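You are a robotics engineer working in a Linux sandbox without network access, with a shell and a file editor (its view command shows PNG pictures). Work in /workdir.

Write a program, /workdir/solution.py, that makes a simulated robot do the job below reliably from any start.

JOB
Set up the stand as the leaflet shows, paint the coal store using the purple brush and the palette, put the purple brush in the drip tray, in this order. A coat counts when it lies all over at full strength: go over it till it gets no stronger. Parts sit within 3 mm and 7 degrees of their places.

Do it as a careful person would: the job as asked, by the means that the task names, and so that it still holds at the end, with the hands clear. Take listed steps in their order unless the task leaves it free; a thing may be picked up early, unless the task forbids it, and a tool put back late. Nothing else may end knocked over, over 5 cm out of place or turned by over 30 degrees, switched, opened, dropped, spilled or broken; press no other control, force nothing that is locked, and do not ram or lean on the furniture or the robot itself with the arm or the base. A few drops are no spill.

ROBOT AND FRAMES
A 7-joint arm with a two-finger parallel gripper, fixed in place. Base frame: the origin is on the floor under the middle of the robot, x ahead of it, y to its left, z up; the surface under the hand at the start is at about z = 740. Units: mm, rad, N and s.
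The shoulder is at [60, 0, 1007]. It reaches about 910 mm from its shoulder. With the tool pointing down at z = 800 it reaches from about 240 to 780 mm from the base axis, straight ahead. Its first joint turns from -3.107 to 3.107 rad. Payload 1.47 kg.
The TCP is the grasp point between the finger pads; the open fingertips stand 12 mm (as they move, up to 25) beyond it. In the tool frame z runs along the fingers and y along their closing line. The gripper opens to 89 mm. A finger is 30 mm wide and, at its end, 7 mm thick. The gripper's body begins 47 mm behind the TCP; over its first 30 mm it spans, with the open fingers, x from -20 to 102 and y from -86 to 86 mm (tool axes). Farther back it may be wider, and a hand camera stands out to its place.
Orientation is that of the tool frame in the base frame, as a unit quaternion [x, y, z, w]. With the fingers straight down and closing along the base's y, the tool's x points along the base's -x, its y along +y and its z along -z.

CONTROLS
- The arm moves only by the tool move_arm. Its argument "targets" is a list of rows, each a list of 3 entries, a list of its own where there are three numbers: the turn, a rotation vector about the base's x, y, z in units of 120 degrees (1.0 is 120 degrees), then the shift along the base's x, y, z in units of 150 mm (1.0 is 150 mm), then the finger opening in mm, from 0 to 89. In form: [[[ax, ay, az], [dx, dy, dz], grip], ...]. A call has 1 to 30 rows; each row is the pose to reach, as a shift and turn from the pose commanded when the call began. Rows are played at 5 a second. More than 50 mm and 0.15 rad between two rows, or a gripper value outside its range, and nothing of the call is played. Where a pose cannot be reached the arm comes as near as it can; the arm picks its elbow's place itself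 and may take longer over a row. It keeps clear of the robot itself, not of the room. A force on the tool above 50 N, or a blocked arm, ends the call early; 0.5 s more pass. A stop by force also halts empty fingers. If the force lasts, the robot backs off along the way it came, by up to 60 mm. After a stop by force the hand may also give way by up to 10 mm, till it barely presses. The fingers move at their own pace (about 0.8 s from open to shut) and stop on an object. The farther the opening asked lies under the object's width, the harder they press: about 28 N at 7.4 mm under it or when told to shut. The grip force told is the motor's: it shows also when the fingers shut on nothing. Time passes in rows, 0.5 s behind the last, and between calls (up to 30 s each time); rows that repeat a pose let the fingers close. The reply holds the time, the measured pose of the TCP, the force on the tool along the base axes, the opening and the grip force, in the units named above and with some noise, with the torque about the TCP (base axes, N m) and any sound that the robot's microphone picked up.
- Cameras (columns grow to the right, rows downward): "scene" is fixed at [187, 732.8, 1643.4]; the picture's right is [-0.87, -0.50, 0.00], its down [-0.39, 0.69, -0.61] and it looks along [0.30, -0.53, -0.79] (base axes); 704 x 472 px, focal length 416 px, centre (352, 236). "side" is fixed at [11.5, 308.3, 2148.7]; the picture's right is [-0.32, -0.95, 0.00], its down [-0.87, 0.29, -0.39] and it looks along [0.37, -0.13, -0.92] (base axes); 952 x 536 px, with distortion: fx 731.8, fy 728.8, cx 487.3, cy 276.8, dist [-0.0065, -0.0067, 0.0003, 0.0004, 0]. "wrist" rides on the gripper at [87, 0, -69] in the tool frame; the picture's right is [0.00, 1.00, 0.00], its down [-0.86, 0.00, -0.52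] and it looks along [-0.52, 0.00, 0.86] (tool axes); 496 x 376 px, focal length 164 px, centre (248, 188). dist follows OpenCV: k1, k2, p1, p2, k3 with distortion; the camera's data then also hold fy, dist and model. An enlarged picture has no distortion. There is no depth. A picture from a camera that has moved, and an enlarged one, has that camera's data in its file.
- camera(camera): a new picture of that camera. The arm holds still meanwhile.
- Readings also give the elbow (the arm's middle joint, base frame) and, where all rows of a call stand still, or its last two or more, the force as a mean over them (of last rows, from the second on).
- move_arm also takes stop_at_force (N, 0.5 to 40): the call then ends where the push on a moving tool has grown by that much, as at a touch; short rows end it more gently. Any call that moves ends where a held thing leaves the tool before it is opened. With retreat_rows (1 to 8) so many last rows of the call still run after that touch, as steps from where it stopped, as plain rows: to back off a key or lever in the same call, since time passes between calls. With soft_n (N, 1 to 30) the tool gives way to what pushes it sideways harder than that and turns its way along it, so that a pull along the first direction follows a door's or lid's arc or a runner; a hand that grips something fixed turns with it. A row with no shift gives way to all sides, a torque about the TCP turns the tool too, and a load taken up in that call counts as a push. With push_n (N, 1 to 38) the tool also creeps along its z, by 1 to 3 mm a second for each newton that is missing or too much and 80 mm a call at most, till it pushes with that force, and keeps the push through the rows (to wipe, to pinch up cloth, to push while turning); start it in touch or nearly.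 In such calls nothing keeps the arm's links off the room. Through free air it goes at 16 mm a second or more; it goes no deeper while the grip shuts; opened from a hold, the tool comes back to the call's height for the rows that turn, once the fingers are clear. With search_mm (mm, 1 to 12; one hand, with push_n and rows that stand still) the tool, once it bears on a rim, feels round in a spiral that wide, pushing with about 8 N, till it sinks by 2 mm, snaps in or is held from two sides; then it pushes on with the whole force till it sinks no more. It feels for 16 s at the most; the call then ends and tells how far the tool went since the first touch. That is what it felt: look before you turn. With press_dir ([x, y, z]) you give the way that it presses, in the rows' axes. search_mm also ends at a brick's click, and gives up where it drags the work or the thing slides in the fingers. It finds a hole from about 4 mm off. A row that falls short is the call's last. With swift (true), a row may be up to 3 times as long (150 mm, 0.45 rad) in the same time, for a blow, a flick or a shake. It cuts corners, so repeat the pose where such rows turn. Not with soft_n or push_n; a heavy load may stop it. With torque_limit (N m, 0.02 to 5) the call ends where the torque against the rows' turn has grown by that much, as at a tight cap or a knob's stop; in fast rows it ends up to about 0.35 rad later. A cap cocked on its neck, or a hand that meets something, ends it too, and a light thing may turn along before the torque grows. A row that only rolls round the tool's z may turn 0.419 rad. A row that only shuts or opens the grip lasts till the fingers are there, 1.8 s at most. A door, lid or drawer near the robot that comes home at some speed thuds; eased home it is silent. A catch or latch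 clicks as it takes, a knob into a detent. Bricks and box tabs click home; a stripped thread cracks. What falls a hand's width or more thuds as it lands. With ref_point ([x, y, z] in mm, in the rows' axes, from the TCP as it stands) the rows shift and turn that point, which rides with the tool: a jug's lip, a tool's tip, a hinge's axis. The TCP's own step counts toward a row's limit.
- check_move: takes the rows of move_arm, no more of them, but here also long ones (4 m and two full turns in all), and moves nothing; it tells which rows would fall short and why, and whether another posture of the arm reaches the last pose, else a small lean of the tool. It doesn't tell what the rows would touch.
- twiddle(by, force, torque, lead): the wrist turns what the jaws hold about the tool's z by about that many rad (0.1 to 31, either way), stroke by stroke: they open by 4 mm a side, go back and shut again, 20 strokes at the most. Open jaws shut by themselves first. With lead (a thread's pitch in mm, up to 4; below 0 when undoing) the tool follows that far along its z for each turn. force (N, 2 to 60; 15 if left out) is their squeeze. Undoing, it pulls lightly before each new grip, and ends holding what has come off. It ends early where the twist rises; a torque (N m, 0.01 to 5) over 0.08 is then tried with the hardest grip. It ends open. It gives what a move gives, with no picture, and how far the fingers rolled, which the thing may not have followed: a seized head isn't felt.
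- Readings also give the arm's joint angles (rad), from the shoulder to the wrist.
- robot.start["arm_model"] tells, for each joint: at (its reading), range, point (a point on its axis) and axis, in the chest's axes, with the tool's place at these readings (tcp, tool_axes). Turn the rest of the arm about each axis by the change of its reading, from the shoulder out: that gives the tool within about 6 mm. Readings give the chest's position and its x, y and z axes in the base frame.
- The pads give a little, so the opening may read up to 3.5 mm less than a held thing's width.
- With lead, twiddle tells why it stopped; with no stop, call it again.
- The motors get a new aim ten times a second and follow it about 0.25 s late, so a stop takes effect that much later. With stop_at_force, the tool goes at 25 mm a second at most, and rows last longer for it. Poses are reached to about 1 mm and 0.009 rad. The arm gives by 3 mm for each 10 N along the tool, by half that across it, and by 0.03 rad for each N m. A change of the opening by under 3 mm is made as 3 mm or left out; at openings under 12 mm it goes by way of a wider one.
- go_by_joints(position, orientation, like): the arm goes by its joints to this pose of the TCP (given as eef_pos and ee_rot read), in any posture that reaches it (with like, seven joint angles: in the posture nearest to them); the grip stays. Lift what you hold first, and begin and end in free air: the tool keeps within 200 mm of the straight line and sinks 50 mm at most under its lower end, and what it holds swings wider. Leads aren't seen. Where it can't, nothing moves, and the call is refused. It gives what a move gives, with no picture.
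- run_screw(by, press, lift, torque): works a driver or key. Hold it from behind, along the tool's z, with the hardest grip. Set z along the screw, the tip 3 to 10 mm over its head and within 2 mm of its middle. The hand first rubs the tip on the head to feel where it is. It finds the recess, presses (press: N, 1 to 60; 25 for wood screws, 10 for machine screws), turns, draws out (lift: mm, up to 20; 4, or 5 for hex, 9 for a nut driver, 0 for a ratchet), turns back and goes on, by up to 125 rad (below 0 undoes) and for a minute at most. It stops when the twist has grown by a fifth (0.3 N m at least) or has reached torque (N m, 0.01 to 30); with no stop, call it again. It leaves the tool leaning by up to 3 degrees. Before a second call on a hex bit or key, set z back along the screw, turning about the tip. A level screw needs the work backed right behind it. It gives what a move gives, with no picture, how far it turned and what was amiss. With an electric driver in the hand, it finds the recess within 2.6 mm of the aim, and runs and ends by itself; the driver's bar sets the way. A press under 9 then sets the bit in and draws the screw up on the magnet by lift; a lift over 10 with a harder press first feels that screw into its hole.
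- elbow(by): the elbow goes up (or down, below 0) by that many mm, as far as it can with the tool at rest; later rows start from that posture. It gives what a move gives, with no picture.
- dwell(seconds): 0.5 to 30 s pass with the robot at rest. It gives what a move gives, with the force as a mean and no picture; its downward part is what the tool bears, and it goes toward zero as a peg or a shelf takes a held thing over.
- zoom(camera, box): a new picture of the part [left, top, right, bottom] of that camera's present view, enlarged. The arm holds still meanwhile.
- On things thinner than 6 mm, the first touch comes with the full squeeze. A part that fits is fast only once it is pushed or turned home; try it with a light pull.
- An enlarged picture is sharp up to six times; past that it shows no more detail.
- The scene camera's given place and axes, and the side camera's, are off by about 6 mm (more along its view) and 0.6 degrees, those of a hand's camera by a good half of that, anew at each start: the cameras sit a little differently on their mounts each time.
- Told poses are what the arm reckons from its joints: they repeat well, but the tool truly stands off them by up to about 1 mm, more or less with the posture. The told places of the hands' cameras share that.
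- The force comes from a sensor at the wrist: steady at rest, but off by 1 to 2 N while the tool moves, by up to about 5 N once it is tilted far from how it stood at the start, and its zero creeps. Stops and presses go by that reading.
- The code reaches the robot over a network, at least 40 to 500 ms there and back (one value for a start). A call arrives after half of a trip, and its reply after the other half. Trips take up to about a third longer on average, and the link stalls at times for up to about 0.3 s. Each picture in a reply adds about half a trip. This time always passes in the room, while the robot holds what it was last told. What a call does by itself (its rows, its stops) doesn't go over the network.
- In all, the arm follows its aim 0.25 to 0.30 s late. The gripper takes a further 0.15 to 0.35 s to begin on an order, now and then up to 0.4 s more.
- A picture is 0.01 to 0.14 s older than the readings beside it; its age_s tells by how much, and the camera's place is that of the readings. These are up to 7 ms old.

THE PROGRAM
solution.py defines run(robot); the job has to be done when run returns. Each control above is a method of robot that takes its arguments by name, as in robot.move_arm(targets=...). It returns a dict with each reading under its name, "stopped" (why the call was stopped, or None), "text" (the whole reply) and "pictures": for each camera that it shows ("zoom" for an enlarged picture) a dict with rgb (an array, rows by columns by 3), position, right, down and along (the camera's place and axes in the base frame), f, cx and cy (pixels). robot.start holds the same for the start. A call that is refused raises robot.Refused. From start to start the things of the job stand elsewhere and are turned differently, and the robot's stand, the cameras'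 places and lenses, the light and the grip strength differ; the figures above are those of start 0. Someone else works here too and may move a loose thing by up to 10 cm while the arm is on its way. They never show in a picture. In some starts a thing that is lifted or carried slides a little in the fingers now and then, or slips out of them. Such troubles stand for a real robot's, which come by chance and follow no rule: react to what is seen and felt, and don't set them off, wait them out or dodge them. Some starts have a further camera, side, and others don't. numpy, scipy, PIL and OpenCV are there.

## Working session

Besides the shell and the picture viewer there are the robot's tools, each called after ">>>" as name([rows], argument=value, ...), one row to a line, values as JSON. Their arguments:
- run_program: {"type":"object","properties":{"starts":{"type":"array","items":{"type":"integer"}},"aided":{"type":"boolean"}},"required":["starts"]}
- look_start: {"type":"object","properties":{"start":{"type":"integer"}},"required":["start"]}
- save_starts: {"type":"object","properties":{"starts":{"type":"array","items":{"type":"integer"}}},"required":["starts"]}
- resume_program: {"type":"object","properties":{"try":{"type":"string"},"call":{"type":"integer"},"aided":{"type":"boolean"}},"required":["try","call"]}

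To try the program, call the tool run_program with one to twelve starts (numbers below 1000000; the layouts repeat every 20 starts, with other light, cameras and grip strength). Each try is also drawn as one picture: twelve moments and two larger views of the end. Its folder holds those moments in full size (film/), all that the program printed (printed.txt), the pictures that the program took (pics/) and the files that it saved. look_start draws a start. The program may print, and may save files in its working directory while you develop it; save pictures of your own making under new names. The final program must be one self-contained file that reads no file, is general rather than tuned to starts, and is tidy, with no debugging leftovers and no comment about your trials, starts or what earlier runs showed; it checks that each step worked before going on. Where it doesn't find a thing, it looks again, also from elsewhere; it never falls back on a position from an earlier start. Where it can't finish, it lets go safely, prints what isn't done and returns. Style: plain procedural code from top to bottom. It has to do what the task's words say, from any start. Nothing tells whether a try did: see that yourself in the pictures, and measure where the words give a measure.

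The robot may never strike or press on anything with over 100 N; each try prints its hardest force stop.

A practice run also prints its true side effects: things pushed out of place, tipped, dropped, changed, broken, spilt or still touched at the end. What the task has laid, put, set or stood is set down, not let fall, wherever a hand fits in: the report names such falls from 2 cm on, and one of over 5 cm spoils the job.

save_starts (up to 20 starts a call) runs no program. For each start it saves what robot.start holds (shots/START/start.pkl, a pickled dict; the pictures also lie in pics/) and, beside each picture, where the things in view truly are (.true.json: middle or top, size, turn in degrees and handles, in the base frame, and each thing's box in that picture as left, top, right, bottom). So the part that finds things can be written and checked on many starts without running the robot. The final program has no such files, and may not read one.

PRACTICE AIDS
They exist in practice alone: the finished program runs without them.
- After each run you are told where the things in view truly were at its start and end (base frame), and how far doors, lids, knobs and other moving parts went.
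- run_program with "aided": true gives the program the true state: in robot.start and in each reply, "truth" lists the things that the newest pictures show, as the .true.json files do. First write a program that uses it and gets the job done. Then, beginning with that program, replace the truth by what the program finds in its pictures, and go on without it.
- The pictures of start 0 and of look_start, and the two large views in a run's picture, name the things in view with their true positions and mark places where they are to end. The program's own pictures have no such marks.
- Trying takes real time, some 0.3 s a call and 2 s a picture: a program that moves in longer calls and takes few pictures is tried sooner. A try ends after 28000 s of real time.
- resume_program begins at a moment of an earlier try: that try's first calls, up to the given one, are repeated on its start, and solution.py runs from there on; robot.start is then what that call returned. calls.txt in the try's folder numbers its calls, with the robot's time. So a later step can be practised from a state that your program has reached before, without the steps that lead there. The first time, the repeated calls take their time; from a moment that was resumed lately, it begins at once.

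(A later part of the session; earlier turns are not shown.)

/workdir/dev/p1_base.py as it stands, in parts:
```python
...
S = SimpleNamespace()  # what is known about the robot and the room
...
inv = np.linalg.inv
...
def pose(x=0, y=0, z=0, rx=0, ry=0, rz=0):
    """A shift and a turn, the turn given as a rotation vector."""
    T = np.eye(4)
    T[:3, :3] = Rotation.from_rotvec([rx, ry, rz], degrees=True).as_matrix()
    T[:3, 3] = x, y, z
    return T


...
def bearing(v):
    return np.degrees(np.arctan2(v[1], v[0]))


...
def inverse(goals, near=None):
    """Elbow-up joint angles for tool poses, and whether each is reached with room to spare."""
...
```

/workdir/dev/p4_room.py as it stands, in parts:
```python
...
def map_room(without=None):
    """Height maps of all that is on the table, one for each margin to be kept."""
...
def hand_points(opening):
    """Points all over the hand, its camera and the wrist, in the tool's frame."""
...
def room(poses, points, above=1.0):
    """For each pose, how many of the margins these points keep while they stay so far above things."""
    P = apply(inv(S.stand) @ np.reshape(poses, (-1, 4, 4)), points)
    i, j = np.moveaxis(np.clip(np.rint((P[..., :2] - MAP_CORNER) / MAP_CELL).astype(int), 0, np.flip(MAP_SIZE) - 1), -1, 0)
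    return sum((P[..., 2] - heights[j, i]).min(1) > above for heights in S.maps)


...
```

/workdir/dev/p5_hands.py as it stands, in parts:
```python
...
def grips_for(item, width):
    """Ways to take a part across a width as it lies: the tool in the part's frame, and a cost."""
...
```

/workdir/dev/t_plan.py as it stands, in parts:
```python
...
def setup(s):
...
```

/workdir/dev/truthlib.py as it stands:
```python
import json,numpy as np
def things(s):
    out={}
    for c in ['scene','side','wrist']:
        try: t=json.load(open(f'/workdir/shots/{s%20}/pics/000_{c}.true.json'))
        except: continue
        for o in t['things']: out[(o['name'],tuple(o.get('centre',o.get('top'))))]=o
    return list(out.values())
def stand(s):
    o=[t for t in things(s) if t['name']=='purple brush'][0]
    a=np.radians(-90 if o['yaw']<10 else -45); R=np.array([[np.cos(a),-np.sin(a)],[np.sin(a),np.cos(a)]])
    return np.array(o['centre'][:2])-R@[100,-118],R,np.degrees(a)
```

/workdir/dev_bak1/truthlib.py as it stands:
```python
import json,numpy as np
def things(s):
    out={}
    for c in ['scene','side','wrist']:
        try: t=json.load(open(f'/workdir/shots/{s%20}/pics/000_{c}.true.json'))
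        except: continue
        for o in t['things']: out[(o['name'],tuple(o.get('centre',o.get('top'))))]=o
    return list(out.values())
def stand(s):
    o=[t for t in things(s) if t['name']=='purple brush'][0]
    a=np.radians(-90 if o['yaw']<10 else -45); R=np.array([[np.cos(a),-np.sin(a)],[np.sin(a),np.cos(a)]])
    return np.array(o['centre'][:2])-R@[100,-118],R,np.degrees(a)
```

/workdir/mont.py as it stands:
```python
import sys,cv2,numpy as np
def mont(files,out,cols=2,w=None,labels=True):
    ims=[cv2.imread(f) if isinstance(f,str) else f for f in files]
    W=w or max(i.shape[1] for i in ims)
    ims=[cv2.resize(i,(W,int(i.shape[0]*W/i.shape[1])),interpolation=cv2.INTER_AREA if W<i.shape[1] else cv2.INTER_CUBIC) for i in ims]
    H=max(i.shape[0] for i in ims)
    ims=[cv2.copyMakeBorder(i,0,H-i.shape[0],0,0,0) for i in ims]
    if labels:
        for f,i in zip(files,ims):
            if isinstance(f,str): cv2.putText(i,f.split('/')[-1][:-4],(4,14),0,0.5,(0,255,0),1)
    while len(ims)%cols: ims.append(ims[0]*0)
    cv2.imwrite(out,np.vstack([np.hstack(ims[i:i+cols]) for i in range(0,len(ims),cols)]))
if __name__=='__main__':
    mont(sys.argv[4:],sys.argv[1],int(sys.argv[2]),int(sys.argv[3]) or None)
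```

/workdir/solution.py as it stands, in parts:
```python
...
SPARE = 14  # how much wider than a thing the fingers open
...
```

```bash
cd /workdir && cat dev/p4_room.py dev/p5_hands.py dev/p7_run.py dev/hook.py dev/t_plan.py
```

```text
# ---------------------------------------------------------------- keeping clear

MARGINS = (1, 3, 6, 12, 24)
MAP_CORNER, MAP_CELL, MAP_SIZE = np.array([-700, -500]), 2, (550, 700)
NEIGHBOURS = [block(300, 204, 0, 28, -492, 31), block(300, 150, 0, 45, -542, -155), block(70, 50, 0, 16, 418, -112),
              apply(pose(-590, 165), LEAFLET.solids[0])]


def map_room(without=None):
    """Height maps of all that is on the table, one for each margin to be kept."""
    to_stand = inv(S.stand)
    board = apply(to_stand @ S.leaflet, LEAFLET.solids[0] * [1.03, 1, 1] - [0, 4, 0])
    solids = STAND.solids + S.rack + NEIGHBOURS + [board]
    solids += [apply(to_stand @ other.T, solid) for other in others(without) for solid in other.shape.solids]
    heights = np.zeros(MAP_SIZE, np.float32)
    for corners in solids:
        mask = np.zeros(MAP_SIZE, np.uint8)
        cv2.fillConvexPoly(mask, cv2.convexHull(np.int32((corners[:, :2] - MAP_CORNER) / MAP_CELL * 16)), 1, shift=4)
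        j, i = np.nonzero(mask)
        tops = ConvexHull(corners).equations
        tops = tops[tops[:, 2] > 0.4]
        z = (-(np.c_[i, j] * MAP_CELL + MAP_CORNER) @ tops[:, :2].T - tops[:, 3]) / tops[:, 2]
        heights[j, i] = np.maximum(heights[j, i], np.minimum(z.min(1), corners[:, 2].max()))
    S.maps = [cv2.dilate(heights, cv2.getStructuringElement(cv2.MORPH_ELLIPSE, (margin // MAP_CELL * 2 + 1,) * 2))
              for margin in MARGINS]


@lru_cache(None)
def hand_points(opening):
    """Points all over the hand, its camera and the wrist, in the tool's frame."""
    points = []
    for corners in gripper_solids(opening) + [block(86, 52, -135, -47, 62), block(70, 70, -170, -95, -36),
                                              turned((48, -300), (48, -150), n=12)]:
        step = 4 if corners[:, 2].max() > 0 else 9
        grid = np.array(list(product(*[np.linspace(a, b, int((b - a) / step) + 2) for a, b in zip(corners.min(0), corners.max(0))])))
        planes = ConvexHull(corners).equations
        depth = (grid @ planes[:, :3].T + planes[:, 3]).max(1)
        points += [grid[(depth < 0.01) & (depth > -0.8 * step)], make_shape([corners], step=step).edges[:, :3], corners]
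    return np.vstack(points)


def room(poses, points, above=1.0):
    """For each pose, how many of the margins these points keep while they stay so far above things."""
    P = apply(inv(S.stand) @ np.reshape(poses, (-1, 4, 4)), points)
    i, j = np.moveaxis(np.clip(np.rint((P[..., :2] - MAP_CORNER) / MAP_CELL).astype(int), 0, np.flip(MAP_SIZE) - 1), -1, 0)
    return sum((P[..., 2] - heights[j, i]).min(1) > above for heights in S.maps)


def polar(T, q):
    """A tool pose as bearing, reach, height, the hand's heading against the bearing, and its lean."""
    beta = bearing_from_shoulder(T[:3, 3])
    R = pose(rz=-beta) @ T @ pose(rx=180)
    heading = bearing([R[0, 0] + R[1, 1], R[1, 0] - R[0, 1]])
    heading += 360 * round((-np.degrees(q[6]) - heading) / 360)
    return np.r_[beta, norm(T[:2, 3] - S.pivots[0, :2]), T[2, 3], heading, turn_of(pose(rz=-heading) @ R)[:2]]


def arc(a, b, step, turn):
    """Poses from one polar pose to another, at most a step and a turn apart."""
    def poses(n):
        return np.array([pose(*S.pivots[0, :2], rz=beta) @ pose(reach, 0, z, rz=heading) @ pose(rx=lean_x, ry=lean_y) @ pose(rx=180)
                         for beta, reach, z, heading, lean_x, lean_y in np.linspace(a, b, n + 1)])
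    rough = poses(12)
    need = max(norm(np.diff(rough[:, :3, 3], axis=0), axis=1).max() / step, norm(turn_of(rough[1:] @ inv(rough[:-1])), axis=1).max() / turn)
    return poses(int(12 * need) + 1)


def travel(goal, q=None):
    """Go to a pose: up, over all that is in the way, and down. What is held stays as upright as it is."""
    q = inverse(goal)[0][0] if q is None else q
    points = hand_points(int(S.grip if S.held is None else S.width))
    if S.held is not None:
        load = S.held.shape.edges[::3, :3]
        points = np.vstack([points, apply(S.hold, load), apply(inv(S.tool) @ raised(S.tool @ S.hold, -15), load)])
    start, end = polar(S.tool, S.joints), polar(goal, q)
    for height, reach in product(np.arange(min(start[2], end[2]), TABLE_Z + 480, 15), (1000, 780, 700, 620)):
        a, b = (np.r_[p[0], min(p[1], reach), max(p[2], height), p[3:]] for p in (start, end))
        across = arc(a, b, 12, 6)
        if (room(across, points, 15).min() >= 4
                and inverse(across[::3], np.linspace(S.joints, q, len(across))[::3])[1].all()):
            break
    else:
        raise Trouble("there is no free way for the hand")
    path = []
    for p, r in ((start, a), (a, b), (b, end)):
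        if abs(p - r).max() > 0.01:
            leg = list(arc(p, r, 40 if S.held is None else 30, 7.5))
            path += leg[1:] + leg[-1:]
    for k in range(0, len(path), 20):
        stopped = play([(turn_of(T @ inv(S.tool)), (T - S.tool)[:3, 3]) for T in path[k:k + 20]])
        if stopped:
            raise Trouble(stopped)
    note("travel", len(path), "rows, height", height - TABLE_Z, "joints", S.joints, "planned", q)
    if norm((goal - S.tool)[:3, 3]) > 5:
        raise Trouble("the hand did not get there")

# ---------------------------------------------------------------- picking and seating

SPARE = 14  # how much wider than a thing the fingers open
CRAMP = np.array([np.inf, 9, 4, 1.5, 0.5, 0])  # the cost of keeping only so many margins


def posture_costs(poses, points, lift):
    """How awkward each tool pose is, with the pose so much above it; infinite if it cannot be taken."""
    poses, index = np.unique(np.round(poses, 4) + 0.0, axis=0, return_inverse=True)
    costs = CRAMP[room(poses, points)]
    free = np.isfinite(costs)
    if free.any():
        q, ok = inverse(poses[free])
        ok &= inverse(raised(poses[free], lift), q)[1]
        costs[free] += np.where(ok, (q[:, 6] / 2.7) ** 4 + 0.1 * abs(q[:, 6]) + 0.3 * abs(q[:, 4])
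                                + 2 * np.maximum(0, 0.9 - q[:, 3]), np.inf)
    return costs[index.ravel()]


def grips_for(item, width):
    """Ways to take a part across a width as it lies: the tool in the part's frame, and a cost."""
    floor = max(apply(item.T, item.shape.corners)[:, 2].min() - 4.5, TABLE_Z + 2)
    rim = item.sinks if item.place and item.place[2] < STAND_TOP else 0
    tips = oblong(31, width, tip_reach(width))
    for heading, tilt in product([heading for heading, w in item.grips if w == width], item.tilts):
        G = hand(heading, tilt)
        tool = item.T @ raised(G, max(item.grip_z, rim + 2 - apply(G, tips)[:, 2].min()))
        G = inv(item.T) @ raised(tool, max(0, floor - apply(tool, tips)[:, 2].min()))
        x, y, z = apply(inv(G), item.shape.edges[:, :3]).T
        overlap = tip_reach(width) - z[(abs(x) < 15) & (abs(y) > width / 2 - 1.5)].min(initial=99)
        if abs(tool[2, 1]) < 0.25 and tool[2, 2] < -0.45 and overlap > 4:
            yield G, 20 / overlap + abs(tilt) / 25 * (item.shape is not BRUSH) + 0.5 * (width != item.grips[0][1])


def plan(item):
    """The easiest grip that serves both for taking a part and for seating it."""
    map_room(item)
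    yaws = range(0, 360, item.period or 15) if item.place else [0]
    options = [(np.inf,)]
    for width in {width for _, width in item.grips}:
        ways = list(grips_for(item, width))
        if ways:
            grips, costs = map(np.array, zip(*ways))
            costs += posture_costs(item.T @ grips, np.vstack([hand_points(width + SPARE), hand_points(width)]), 60)
            seating = [0] * len(grips)
            if item.place:
                seats = [S.stand @ pose(*item.place, rz=yaw) @ G for G in grips for yaw in yaws]
                seating = posture_costs(seats, hand_points(width + 8), 50)
            total = costs[:, None] + np.reshape(seating, (len(grips), -1))
            i, k = np.unravel_index(total.argmin(), total.shape)
            options.append((total[i, k], grips[i], width, yaws[k]))
    best = min(options, key=lambda option: option[0])
    if np.isinf(best[0]):
        raise Trouble(f"there is no way to hold the {item.name}")
    note("plan", item.name, best[0], "tilt", np.degrees(np.arctan2(best[1][2, 0], -best[1][2, 2])), "at", best[1][:3, 3], "width", best[2], "yaw", best[3])
    return best[1:]


def look_at(item, T, margin=12):
    return photo(apply(T, item.shape.corners), margin)


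def confirm(item, pics, reach):
    """Measure a part afresh where it should be, with one more picture."""
    pics.append(look_at(item, item.T, 10 + reach))
    T, share = refit(item, item.T, pics, reach)
    debug_fit(item, T, pics[-1])
    note("confirm", item.name, share, (inv(item.T) @ T)[:3, 3], turn_of(inv(item.T) @ T))
    item.T = T if share > 0.35 else None
    if item.T is None:
        raise Trouble(f"the {item.name} is not where it was")


def guarded(goal, force=6):
    if move(goal, 10, stop_at_force=force):
        raise Trouble("the hand met something")


def take(item, grip, width):
    def over(gap):
        tool = item.T @ grip
        tips = apply(tool, oblong(31, width, tip_reach(width + SPARE)))
        return raised(tool, apply(item.T, item.shape.corners)[:, 2].max() + gap - tips[:, 2].min())

    fingers(width + SPARE)
    map_room()
    travel(over(max(20, 80 - np.ptp(apply(item.T, item.shape.corners)[:, 2]))))
    pics = []
    confirm(item, pics, 6)
    guarded(over(6))
    confirm(item, pics, 3)
    guarded(item.T @ grip)
    fingers(width - 8)
    note("gripped", S.width, S.reply["grasp_force"], S.reply["wrist_force"])
    S.taken_from, item.T = item.T, None
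    if abs(S.width - width) > (7 if item.shape is SPONGE else 3):
        raise Trouble(f"the {item.name} is not between the fingers")
    S.held, S.hold, S.held_width = item, inv(S.tool) @ S.taken_from, S.width
    S.hold[1, 3] -= apply(S.hold, [0, 0, grip[2, 3]])[1]


def check_hold():
    """Measure how the held thing sits in the fingers: it may have slid in them."""
    item = S.held
    T = S.tool @ S.hold
    corners = apply(T, item.shape.corners)
    pic = photo(np.vstack([corners, corners - [0, 0, 20]]), 6)
    firm = fit(item.shape, T, [pic], (0.6, 0.3, 0.6, 0.3, 0.3, 0.6), about=S.tool)
    slid = [fit(item.shape, raised(T, -slide), [pic], (3, 0.7, 3, 1, 4 + slide / 3, 2), about=S.tool) for slide in range(0, 35, 5)]
    T, share = max([firm] + [(T, share - 0.1) for T, share in slid], key=lambda found: found[1])
    note("hold", firm[1], np.array([f[1] for f in slid]), (inv(S.tool) @ T)[:3, 3] - S.hold[:3, 3], turn_of(inv(S.tool) @ T @ inv(S.hold)), S.width)
    debug_fit(item, T, pic)
    if share < 0.3:
        raise Trouble(f"the {item.name} is not seen in the fingers")
    S.hold = inv(S.tool) @ T


def aim(item, yaw):
    """Where the held part has to go, measured from just above that place."""
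    local = pose(*item.place, rz=yaw)
    held = placed_planes(item.shape, S.tool @ S.hold)
    if item.place[2] > STAND_TOP:
        base = S.parts[S.parts.index(item) - 1]
        T, share = fit(base.shape, base.T, [look_at(base, base.T)], (1.5, 1.5, 1, 0, 0, 3),
                       blockers=held + blockers_of(base, base.T[:3, 3]))
        note("base here", share, (inv(base.T) @ T)[:3, 3], turn_of(inv(base.T) @ T))
        return T @ pose(z=item.place[2] - base.place[2], rz=round(bearing((inv(T) @ S.stand @ local)[:, 0]) / 90) * 90)
    spot = apply(S.stand, [*item.place[:2], STAND_TOP])
    pic = photo(spot, 75)
    stand, share = fit(STAND, S.stand, [pic], (1.5, 1.5, 1, 0, 0, 0.3), S.stand @ local, held + blockers_of(item, spot))
    note("stand here", share, (inv(S.stand @ local) @ stand @ local)[:3, 3])
    debug_fit(SimpleNamespace(name="stand", shape=STAND), stand, pic)
    return stand @ local


def press_home():
    """Press down gently, giving way to the sides, till the hand sinks no more."""
    for _ in range(6):
        height = S.tool[2, 3]
        stopped = play([(np.zeros(3), np.zeros(3))] * 10, push_n=3, soft_n=1, press_dir=[0, 0, -1])
        note("  pressed", height - S.tool[2, 3], S.reply["wrist_force"], S.reply.get("mean force"), stopped)
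        if height - S.tool[2, 3] < 1:
            break


def release():
    S.held = None
    fingers(S.width + 10)
    move(raised(S.tool, 45), 10)


def seat(item, yaw):
    map_room()
    for miss in [np.zeros(3)] * 2 + [*ring(1.6, 0, n=6), *ring(3, 0, n=8)]:
        travel(raised(S.stand @ pose(*item.place, rz=yaw), item.sinks + 35) @ inv(S.hold))
        check_hold()
        target = aim(item, yaw)
        if not move(pose(*miss) @ raised(target, item.sinks + 2) @ inv(S.hold), 10, stop_at_force=3):
            note("  free", S.reply["wrist_force"], S.reply.get("mean force"))
            press_home()
        note("seating", miss, (inv(target) @ S.tool @ S.hold)[:3, 3], turn_of(inv(target) @ S.tool @ S.hold))
        if (inv(target) @ S.tool @ S.hold)[2, 3] < 2:
            break
    else:
        raise Trouble(f"the {item.name} does not go into its place")
    release()
    check_seat(item, target)


def check_seat(item, target):
    """See that a part stands level and deep in its place."""
    pic = look_at(item, target, 16)
    blockers = blockers_of(item, target[:3, 3])
    lean, turn = 4 if item.shape is BRUSH else 1, 3 * (item.period > 0)
    level = fit(item.shape, target, [pic], (1.2, 1.2, 0.7, lean, lean, turn), blockers=blockers)
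    askew = fit(item.shape, raised(target, 3), [pic], (4, 4, 5, 12, 12, 2 * turn), blockers=blockers)
    note("seated", level[1], (inv(target) @ level[0])[:3, 3], turn_of(inv(target) @ level[0]), "or", askew[1], (inv(target) @ askew[0])[:3, 3], turn_of(inv(target) @ askew[0]))
    debug_fit(item, level[0], pic)
    item.done = level[1] > max(0.35, askew[1] - 0.12)
    item.T = level[0] if item.done else askew[0] if askew[1] > 0.45 else None
    note_truth(item)
    if not item.done:
        raise Trouble(f"the {item.name} does not sit in its place")


def get_clear():
    """After a trouble: set down what is held, where it was taken if possible, and lift the hand."""
    item = S.held
    if item is not None:
        try:
            map_room()
            travel(raised(S.taken_from, 35) @ inv(S.hold))
        except Trouble:
            pass
        move(raised(S.tool, TABLE_Z - apply(S.tool @ S.hold, item.shape.corners)[:, 2].min() - 3), 4, stop_at_force=2)
    release()

# ---------------------------------------------------------------- the job

SURVEY = (-300, -120), (-200, 60), (-70, -130), (70, 60), (200, -120), (300, 40)


def get_ready(robot):
    S.robot, S.mount, S.grip, S.held, S.looks = robot, NOMINAL_CAMERA, 89, None, 0
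    read(robot.start)
    learn_arm(robot.start)
    list_things()
    find_stand()
    near = calibrate()
    pics = survey(SURVEY)
    S.wood = colour_at(pics, apply(S.stand, np.linspace([-140, -72, STAND_TOP], [140, -72, STAND_TOP])))
    find_leaflet(pics + near)
    for item in S.things:
        locate(item, pics)
    S.rack = [apply(inv(S.stand) @ item.T, block(32, 64, z - 5, z + 5, 11)) for item in S.things for z in (33, 102)
              if item.shape is BRUSH and item.T is not None]


def look_again():
    """Survey the table from other places than before, and find what is not where it was."""
    S.looks += 1
    fingers(89)
    move(raised(S.tool, max(0, TABLE_Z + 260 - S.tool[2, 3])))
    pics = survey(np.add(SURVEY, apply(pose(rz=140 * S.looks), [45, 0, 0])[:2]))
    for item in S.things:
        if item.T is not None and not item.done and item.shape is not BRUSH and likeness(item, item.T, pics)[1] < 0.42:
            item.T = None
    for item in S.things:
        if item.T is None:
            locate(item, pics)


def put_in_place(item):
    grip, width, yaw = plan(item)
    take(item, grip, width)
    seat(item, yaw)


def persist(step, item):
    """Do a step with a thing, and try again after troubles."""
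    for attempt in range(5):
        try:
            if item.T is None:
                look_again()
            if item.T is None:
                raise Trouble(f"the {item.name} was not found")
            return step(item)
        except Trouble as trouble:
            note("TROUBLE", trouble)
            get_clear()
            if attempt == 4:
                raise


def run(robot):
    get_ready(robot)
    try:
        for item in S.parts:
            if not item.done:
                checkpoint(item.name)
                persist(put_in_place, item)
        checkpoint("painting")
    except Trouble as trouble:
        note("GAVE UP", trouble)


import pickle, time, os
np.set_printoptions(precision=2, suppress=True, linewidth=200)
_log = []
def note(*a):
    with open("log.txt", "a") as f:
        print(f"[{S.reply.get('clock')}]", *[round(float(v), 2) if isinstance(v, (float, np.floating)) else v for v in a], file=f)
def debug_fit(item, T, pic):
    k = 2
    im = cv2.resize(pic.rgb, None, fx=k, fy=k, interpolation=cv2.INTER_CUBIC)[..., ::-1].copy()
    for u, v in seen_edges(item.shape, T, pic)[1]:
        cv2.circle(im, (int(((u + .5) * k - .5) * 16), int(((v + .5) * k - .5) * 16)), 14, (0, 255, 0), -1, cv2.LINE_AA, 4)
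    _log.append(1)
    note('   fit picture', len(_log))
    cv2.imwrite(f"fit{len(_log):03d}_{item.name.replace(' ', '_')}.jpg", im)
    tr = [t for t in S.reply.get("truth", [])]
    pickle.dump(dict(name=item.name, T=T, pic=SimpleNamespace(**{k: v for k, v in vars(pic).items() if k != "clear"}), stand=S.stand, held=S.held is item, width=S.width, truth=tr), open(f"fit{len(_log):03d}.pkl", "wb"))

def note_truth(item):
    if "truth" not in S.reply: return
    S.reply = S.robot.dwell(seconds=0.5)
    key = {"brown pot": "brown", "red pot": "red paint", "cream pot": "cream", "grey pot": "grey", "red brush": "round brush"}.get(item.name, item.name)
    for t in S.reply.get("truth", []):
        if key in t["name"]:
            c = apply(inv(S.stand), t.get("centre", t.get("top")))
            note("      TRUTH", t["name"], c, "yaw", (t.get("yaw", 0) - bearing(S.stand[:, 0]) + 180) % 360 - 180, "tilt", t.get("tilt"), "foot", t.get("foot_top_z"))
class _Count:
    def __init__(self, robot, n=0):
        self._r, self.n, self.start, self.Refused = robot, n, robot.start, robot.Refused
    def __getattr__(self, name):
        f = getattr(self._r, name)
        def g(**k):
            self.n += 1
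            return f(**k)
        return g
def checkpoint(label):
    if hasattr(S.robot, "n"):
        note("CHECKPOINT", S.robot.n, label)
        pickle.dump({k: v for k, v in vars(S).items() if k not in ("robot", "layer", "maps")}, open(f"state{S.robot.n}.pkl", "wb"))
_run, _get_ready = run, get_ready
def get_ready(robot):
    if robot.start["clock"] > 1:
        folder, n = open("/workdir/resume.txt").read().split()
        vars(S).update(pickle.load(open(f"/workdir/runs/{folder}/state{n}.pkl", "rb")))
        S.robot, S.layer = _Count(robot, int(n)), (None, None)
        old, held = S.things, S.held
        list_things()
        for item, was in zip(S.things, old):
            item.T, item.done = was.T, was.done
            if was.period == 360: item.period = 360
            if was is held: S.held = item
    else:
        _get_ready(_Count(robot))
from off import *
load_parts(globals(),'p1_base','p2_stand','p3_parts','p4_room','p5_hands')
key={'brown pot':'brown','red pot':'red paint','cream pot':'cream','grey pot':'grey','thimble cup':'cup','coal store':'store','drip tray':'tray','red brush':'round brush'}
def setup(s):
    st=pickle.load(open(f'/workdir/shots/{s}/start.pkl','rb')); learn_arm(st); read(st); S.held=None; S.grip=89
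    S.stand,S.leaflet=pickle.load(open(f'/workdir/sv/l{s}.pkl','rb'))
    tr=truth(s); list_things()
    for it in S.things:
        k=[i for i,t in enumerate(tr) if key.get(it.name,it.name) in t[0]][0]; n,xy,y=tr.pop(k)
        it.T=S.stand@(pose(*xy)@on_side(16,75) if it.shape is BRUSH else pose(*xy,rz=y))
    S.rack = [apply(inv(S.stand) @ item.T, block(32, 64, z - 5, z + 5, 11)) for item in S.things for z in (33, 102) if item.shape is BRUSH]
    S.store.period=360
if __name__=='__main__':
  for s in map(int,sys.argv[1:]):
    t0=time.time(); setup(s); out=[]
    for it in S.parts+[S.brush]:
        note=lambda *a: out.append(f'{a[1][:4]} {a[2]:.1f} t{a[4]:.0f}'+(f' y{a[10]}' if it.shape is BRUSH else ''))
        try: g,w,y=plan(it)
        except Trouble: y=0; out.append('**'+it.name+'**')
        if it.place: it.T=S.stand@pose(*it.place,rz=y)
    print(s,'|'.join(out),round(time.time()-t0,1),flush=True)
```

View /workdir/start0/pics/000_scene.png

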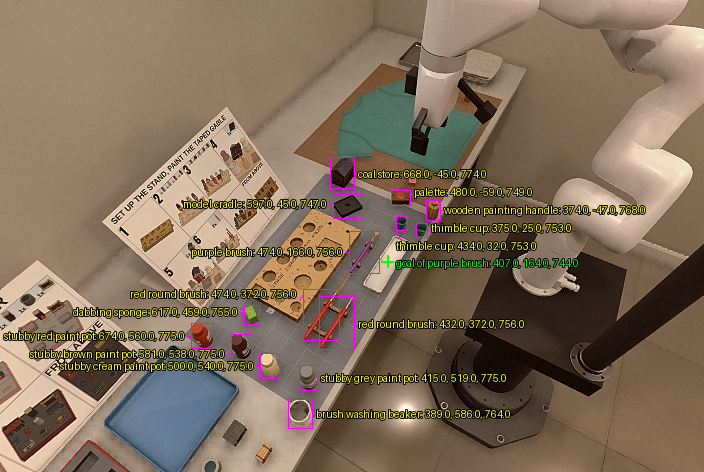

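```bash
cd /workdir && cat dev/off.py && ls runs/ && ls runs/016_start12 | head -50 && ls runs/016_start12/pics | head -20; cat shots/0/pics/*wrist*.true.json | head -c 5000
```

```text
import pickle,sys,time
sys.path.insert(0,'/workdir'); sys.path.insert(0,'/workdir/dev')
import numpy as np,cv2
from mont import mont
import truthlib
def load_parts(g,*names):
    for n in names: exec(compile(open(f'/workdir/dev/{n}.py').read(),n,'exec'),g)
    g['note']=lambda *a: print(*a)
def save(f,rgb): cv2.imwrite(f,np.ascontiguousarray(rgb[...,::-1]))
def truth(s):
    o,R,a=truthlib.stand(s)
    out=[]
    for t in truthlib.things(s):
        c=t.get('centre',t.get('top'))
        out.append((t['name'],R.T@(np.array(c[:2])-o),(t.get('yaw',0)-a+180)%360-180))
    return out
np.set_printoptions(precision=2,suppress=True,linewidth=200)
def overlay(g,shape,T,pic,size=110,k=2,col=(0,255,0),crop=True):
    im=cv2.resize(pic.rgb,None,fx=k,fy=k,interpolation=cv2.INTER_CUBIC)[...,::-1].copy()
    pts,uv,n=g['seen_edges'](shape,T,pic)
    for u,v in uv: cv2.circle(im,(int(((u+.5)*k-.5)*16),int(((v+.5)*k-.5)*16)),10,col,-1,cv2.LINE_AA,4)
    if not crop: return im
    c=(uv.mean(0) if len(uv) else np.array([248,188]))*k
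    return cv2.getRectSubPix(im,(size*k,size*k),(float(c[0]),float(c[1])))
002_start0
003_start0
004_start0
005_start0
006_start0
007_start0
008_start0
009_start0
009_start1
010_start10
010_start2
010_start3
010_start4
010_start5
010_start6
010_start7
010_start8
010_start9
011_start11
011_start12
011_start13
011_start14
011_start15
011_start16
011_start17
011_start18
011_start19
012_start10
012_start12
013_start12
013_start2
014_start12
015_start12
015_start2
016_start12
calls.txt
film
film.png
fit001.pkl
fit001_brown_pot.jpg
fit002.pkl
fit002_brown_pot.jpg
fit003.pkl
fit003_brown_pot.jpg
fit004.pkl
fit004_brown_pot.jpg
fit005.pkl
fit005_brown_pot.jpg
fit006.pkl
fit006_stand.jpg
fit007.pkl
fit007_brown_pot.jpg
fit008.pkl
fit008_brown_pot.jpg
fit009.pkl
fit009_cream_pot.jpg
fit010.pkl
fit010_cream_pot.jpg
fit011.pkl
fit011_cream_pot.jpg
fit012.pkl
fit012_cream_pot.jpg
fit013.pkl
fit013_cream_pot.jpg
fit014.pkl
fit014_stand.jpg
fit015.pkl
fit015_cream_pot.jpg
fit016.pkl
fit016_cream_pot.jpg
fit017.pkl
fit017_sponge.jpg
fit018.pkl
fit018_sponge.jpg
fit019.pkl
fit019_sponge.jpg
fit020.pkl
fit020_sponge.jpg
fit021.pkl
fit021_sponge.jpg
fit022.pkl
fit022_stand.jpg
fit023.pkl
fit023_sponge.jpg
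fit024.pkl
000_scene.json
000_scene.png
000_side.json
000_side.png
000_wrist.json
000_wrist.png
004_zoom.json
004_zoom.png
008_zoom.json
008_zoom.png
012_zoom.json
012_zoom.png
015_zoom.json
015_zoom.png
019_zoom.json
019_zoom.png
023_zoom.json
023_zoom.png
027_zoom.json
027_zoom.png
{"time_s": 0.0, "things": [{"name": "stubby brown paint pot", "centre": [581.0, 538.0, 775.0], "size": [34.0, 34.0, 70.0], "yaw": 29.0, "tilt": 0, "foot_top_z": [740.0, 810.0], "box": [380, 187, 407, 207]}, {"name": "stubby red paint pot", "centre": [674.0, 560.0, 775.0], "size": [34.0, 34.0, 70.0], "yaw": 60.0, "tilt": 0, "foot_top_z": [740.0, 810.0], "box": [375, 210, 399, 230]}, {"name": "stubby cream paint pot", "centre": [500.0, 540.0, 775.0], "size": [34.0, 34.0, 70.0], "yaw": 64.0, "tilt": 0, "foot_top_z": [740.0, 810.0], "box": [391, 163, 423, 183]}, {"name": "stubby grey paint pot", "centre": [415.0, 519.0, 775.0], "size": [34.0, 34.0, 70.0], "yaw": -157.0, "tilt": 0, "foot_top_z": [740.0, 810.0], "box": [398, 133, 434, 152]}, {"name": "thimble cup", "centre": [434.0, 32.0, 753.0], "size": [30.0, 29.0, 26.0], "yaw": -80.0, "tilt": 0, "foot_top_z": [740.0, 766.0], "box": [220, 142, 232, 155]}, {"name": "thimble cup", "centre": [375.0, 25.0, 753.0], "size": [30.0, 29.0, 26.0], "yaw": 15.0, "tilt": 0, "foot_top_z": [740.0, 766.0], "box": [216, 120, 228, 133]}, {"name": "brush washing beaker", "centre": [389.0, 586.0, 764.0], "size": [44.0, 44.0, 48.0], "yaw": -92.0, "tilt": 0, "foot_top_z": [740.0, 788.0], "box": [425, 121, 464, 143]}, {"name": "dabbing sponge", "centre": [617.0, 459.0, 755.0], "size": [20.0, 32.0, 30.0], "yaw": -121.0, "tilt": 0, "foot_top_z": [740.0, 770.0], "box": [352, 196, 368, 209]}, {"name": "wooden painting handle", "centre": [374.0, -47.0, 768.0], "size": [34.0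, 34.0, 57.0], "yaw": -36.0, "tilt": 0, "foot_top_z": [740.0, 797.0], "box": [183, 117, 202, 135]}, {"name": "model cradle", "centre": [597.0, 45.0, 747.0], "size": [54.0, 68.0, 14.0], "yaw": 151.0, "tilt": 0, "foot_top_z": [740.0, 754.0], "box": [221, 185, 247, 207]}, {"name": "coal store", "centre": [668.0, -45.0, 774.0], "size": [49.0, 60.0, 69.0], "yaw": 0.0, "tilt": 0, "foot_top_z": [740.0, 809.0], "box": [196, 207, 219, 227]}, {"name": "palette", "centre": [480.0, -59.0, 749.0], "size": [42.0, 52.0, 18.0], "yaw": -62.0, "tilt": 0, "foot_top_z": [740.0, 758.0], "box": [185, 152, 208, 175]}, {"name": "red round brush", "centre": [432.0, 372.0, 756.0], "size": [10.0, 10.0, 150.0], "yaw": 1.0, "tilt": 90, "foot_top_z": [750.0, 763.0], "box": [324, 146, 380, 150]}, {"name": "red round brush", "centre": [474.0, 372.0, 756.0], "size": [10.0, 10.0, 150.0], "yaw": 1.0, "tilt": 90, "foot_top_z": [750.0, 763.0], "box": [321, 160, 374, 164]}, {"name": "purple brush", "centre": [474.0, 166.0, 756.0], "size": [10.0, 10.0, 150.0], "yaw": 1.0, "tilt": 90, "foot_top_z": [750.0, 763.0], "box": [248, 160, 301, 164]}, {"name": "drip tray", "top": [407.0, 164.0, 744.0], "size": [172.0, 42.0], "yaw": -90.0}]}
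```

```bash
cd /workdir/dev && cat > t_br.py <<'EOF'
from t_plan import *
import t_plan
g=vars(t_plan)
for s in map(int,sys.argv[1:]):
    setup(s)
    print('start',s,'stand',S.stand[:3,3],bearing(S.stand[:,0]))
    for it in S.parts[:-2]: it.T=S.stand@pose(*it.place)
    for it in S.parts[-2:]+[S.brush]:
        map_room(it)
        print(' ',it.name,(inv(S.stand)@it.T)[:3,3])
        ways=list(grips_for(it,9.5))
        for G,c in ways:
            tool=it.T@G
            r=room(tool,np.vstack([hand_points(9.5+SPARE),hand_points(9.5)]))
            q,ok=inverse(tool)
            line=f'    tilt {np.degrees(np.arctan2(G[2,0],-G[2,2])):.0f} at {G[:3,3]} toolz {(inv(S.stand)@tool)[:3,2]} h {tool[2,3]-740:.1f} room {r} ik {ok} q {q[0]}'
            print(line)
            if it.place:
                seats=np.array([S.stand@pose(*it.place,rz=y)@G for y in range(0,360,15)])
                print('       room',room(seats,hand_points(17.5)),'\n       ik  ',inverse(seats)[1].astype(int))
        if it.place: it.T=S.stand@pose(*it.place)
EOF
python3 t_br.py 0 2
```

```text
start 0 stand [591.34 265.69 739.55] -89.93472885919954
  red brush [-181. -160.   16.]
    tilt 35 at [-17.49   0.    64.  ] toolz [-0.82 -0.   -0.57] h 33.0 room [0] ik [ True] q [0.54 0.47 0.04 2.22 1.79 0.76 0.53]
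       room [0 0 0 0 4 4 5 5 5 5 5 5 5 4 4 4 4 2 0 0 1 2 0 0] 
       ik   [1 1 1 1 1 1 1 1 1 1 1 1 1 1 1 1 1 1 0 0 0 1 1 1]
    tilt 42 at [-18.69   0.    64.  ] toolz [-0.74 -0.   -0.67] h 34.2 room [0] ik [ True] q [0.59 0.44 0.04 2.21 1.69 0.63 0.68]
       room [0 0 0 0 4 5 5 5 5 5 5 5 5 5 4 4 4 2 0 0 0 0 0 0] 
       ik   [1 1 1 1 1 1 1 1 1 1 1 1 1 1 1 1 1 0 0 0 0 0 1 1]
    tilt 50 at [-19.54   0.    64.  ] toolz [-0.64 -0.   -0.77] h 35.1 room [2] ik [ True] q [0.65 0.42 0.05 2.19 1.5  0.5  0.89]
       room [0 0 0 0 3 5 5 5 5 5 5 5 5 5 4 4 4 2 0 0 0 0 0 0] 
       ik   [1 1 1 1 1 1 1 1 1 1 1 1 1 1 1 1 0 0 0 0 0 0 0 1]
    tilt -70 at [-19.19   0.    64.  ] toolz [-0.34  0.   -0.94] h 34.7 room [1] ik [ True] q [ 0.71  0.42  0.06  2.17  0.66  0.38 -1.4 ]
       room [0 0 0 0 0 0 0 0 0 0 0 0 0 0 0 0 0 0 0 0 0 0 0 0] 
       ik   [1 1 1 1 1 1 1 0 1 1 1 1 1 1 1 0 0 0 0 0 0 0 0 0]
    tilt -80 at [-17.7   0.   64. ] toolz [-0.17  0.   -0.98] h 33.2 room [2] ik [ True] q [ 0.75  0.44  0.02  2.1   0.25  0.49 -1.01]
       room [0 0 0 0 0 0 0 0 0 0 0 0 0 0 0 0 0 0 0 0 0 0 0 0] 
       ik   [1 1 1 1 1 1 1 0 1 1 1 1 1 1 1 0 0 0 0 0 0 0 0 0]
  red brush [-181. -118.   16.]
    tilt 35 at [-17.49   0.    64.  ] toolz [-0.82 -0.   -0.57] h 33.0 room [0] ik [ True] q [0.48 0.55 0.05 2.1  1.68 0.77 0.61]
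       room [0 0 0 4 4 5 5 5 4 4 4 5 4 3 0 0 0 0 0 0 0 0 0 0] 
       ik   [1 1 1 1 1 1 1 1 1 1 1 1 1 1 1 1 1 1 0 0 0 1 1 1]
    tilt 42 at [-18.69   0.    64.  ] toolz [-0.74 -0.   -0.67] h 34.2 room [0] ik [ True] q [0.53 0.52 0.06 2.09 1.57 0.65 0.76]
       room [0 0 0 3 5 5 5 5 5 5 5 5 4 4 0 0 0 0 0 0 0 0 0 0] 
       ik   [1 1 1 1 1 1 1 1 1 1 1 1 1 1 1 1 1 1 0 0 0 1 1 1]
    tilt 50 at [-19.54   0.    64.  ] toolz [-0.64 -0.   -0.77] h 35.1 room [0] ik [ True] q [0.58 0.5  0.06 2.08 1.38 0.53 0.97]
       room [0 0 0 2 5 5 5 5 5 5 5 5 5 4 2 0 0 0 0 0 0 0 0 0] 
       ik   [1 1 1 1 1 1 1 1 1 1 1 1 1 1 1 1 1 1 0 0 0 1 1 1]
    tilt -70 at [-19.19   0.    64.  ] toolz [-0.34  0.   -0.94] h 34.7 room [1] ik [ True] q [ 0.65  0.49  0.05  2.05  0.59  0.44 -1.39]
       room [0 0 0 0 0 0 0 0 0 0 0 0 0 0 0 0 0 0 0 0 0 0 0 0] 
       ik   [1 1 1 1 1 1 1 0 1 1 1 1 1 1 1 1 0 0 0 0 0 0 0 1]
    tilt -80 at [-17.7   0.   64. ] toolz [-0.17  0.   -0.98] h 33.2 room [2] ik [ True] q [ 0.7   0.52  0.02  1.97  0.23  0.55 -1.05]
       room [0 0 0 0 0 0 0 0 0 0 0 0 0 0 0 0 0 0 0 0 0 0 0 0] 
       ik   [1 1 1 1 1 1 1 0 1 1 1 1 1 1 1 1 0 0 0 0 0 0 0 1]
  purple brush [  25. -118.   16.]
    tilt -115 at [-19.61  -0.    58.  ] toolz [ 0.42  0.   -0.91] h 35.2 room [0] ik [ True] q [ 0.58  0.42 -0.02  2.08 -0.45  0.93 -0.68]
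start 2 stand [408.02 358.35 740.05] -44.99848870645561
  red brush [-181.48 -160.43   16.  ]
    tilt 35 at [-17.49   0.    64.  ] toolz [-0.82 -0.   -0.57] h 33.5 room [0] ik [ True] q [0.66 0.28 0.01 2.54 1.25 1.03 0.37]
       room [0 0 0 0 4 4 5 5 5 5 5 5 5 4 4 4 4 2 0 0 1 2 0 0] 
       ik   [1 1 1 1 1 1 1 1 1 1 1 1 1 1 1 1 0 0 0 1 1 1 1 1]
    tilt 42 at [-18.69   0.    64.  ] toolz [-0.74 -0.   -0.67] h 34.7 room [0] ik [ True] q [0.73 0.21 0.01 2.57 1.22 0.91 0.47]
       room [0 0 0 0 4 5 5 5 5 5 5 5 5 5 4 4 4 2 0 0 0 0 0 0] 
       ik   [1 1 1 1 1 1 1 1 1 1 1 1 1 1 1 1 0 0 0 1 1 1 1 1]
    tilt 50 at [-19.54   0.    64.  ] toolz [-0.64 -0.   -0.77] h 35.6 room [0] ik [ True] q [0.83 0.14 0.01 2.6  1.17 0.77 0.59]
       room [0 0 0 0 3 5 5 5 5 5 5 5 5 5 4 4 4 2 0 0 0 0 0 0] 
       ik   [1 1 1 1 1 1 1 1 1 1 1 1 1 1 1 0 0 0 0 0 1 1 1 1]
    tilt -70 at [-19.19   0.    64.  ] toolz [-0.34  0.   -0.94] h 35.2 room [2] ik [ True] q [ 1.04  0.05  0.01  2.66  0.81  0.47 -2.04]
       room [0 0 0 0 0 0 0 0 0 0 0 0 0 0 0 0 0 0 0 0 0 0 0 0] 
       ik   [1 1 1 1 1 0 1 1 1 1 1 1 1 1 0 0 0 0 0 0 0 1 1 1]
    tilt -80 at [-17.7   0.   64. ] toolz [-0.17  0.   -0.98] h 33.8 room [2] ik [ True] q [ 1.1   0.04  0.    2.67  0.43  0.4  -1.65]
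       room [0 0 0 0 0 0 0 0 0 0 0 0 0 0 0 0 0 0 0 0 0 0 0 0] 
       ik   [1 1 1 1 1 0 1 1 1 1 1 1 1 0 0 0 0 0 0 0 0 0 1 1]
  red brush [-181.48 -118.     16.  ]
    tilt 35 at [-17.49  -0.    64.  ] toolz [-0.82 -0.   -0.57] h 33.5 room [0] ik [ True] q [0.66 0.37 0.02 2.4  1.22 1.04 0.44]
       room [0 0 0 4 4 5 5 5 4 4 4 5 4 3 0 0 0 0 0 0 0 0 0 0] 
       ik   [1 1 1 1 1 1 1 1 1 1 1 1 1 1 1 1 0 0 0 1 1 1 1 1]
    tilt 42 at [-18.69  -0.    64.  ] toolz [-0.74 -0.   -0.67] h 34.7 room [0] ik [ True] q [0.73 0.3  0.02 2.43 1.19 0.92 0.52]
       room [0 0 0 3 5 5 5 5 5 5 5 5 4 4 0 0 0 0 0 0 0 0 0 0] 
       ik   [1 1 1 1 1 1 1 1 1 1 1 1 1 1 1 1 0 0 0 1 1 1 1 1]
    tilt 50 at [-19.54  -0.    64.  ] toolz [-0.64 -0.   -0.77] h 35.6 room [0] ik [ True] q [0.81 0.23 0.02 2.46 1.12 0.79 0.65]
       room [0 0 0 2 5 5 5 5 5 5 5 5 5 4 2 0 0 0 0 0 0 0 0 0] 
       ik   [1 1 1 1 1 1 1 1 1 1 1 1 1 1 1 1 0 0 0 1 1 1 1 1]
    tilt -70 at [-19.19  -0.    64.  ] toolz [-0.34  0.   -0.94] h 35.2 room [2] ik [ True] q [ 0.99  0.15  0.02  2.52  0.75  0.51 -2.01]
       room [0 0 0 0 0 0 0 0 0 0 0 0 0 0 0 0 0 0 0 0 0 0 0 0] 
       ik   [1 1 1 1 1 0 1 1 1 1 1 1 1 1 1 0 0 0 0 0 1 1 1 1]
    tilt -80 at [-17.7  -0.   64. ] toolz [-0.17  0.   -0.98] h 33.8 room [2] ik [ True] q [ 1.05  0.15  0.01  2.53  0.39  0.45 -1.65]
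       room [0 0 0 0 0 0 0 0 0 0 0 0 0 0 0 0 0 0 0 0 0 0 0 0] 
       ik   [1 1 1 1 1 0 1 1 1 1 1 1 1 1 0 0 0 0 0 0 0 1 1 1]
  purple brush [  25. -118.   16.]
    tilt -115 at [-19.61   0.    58.  ] toolz [ 0.42  0.   -0.91] h 35.7 room [0] ik [ True] q [ 0.76  0.15 -0.01  2.51 -0.81  0.62 -0.91]
```

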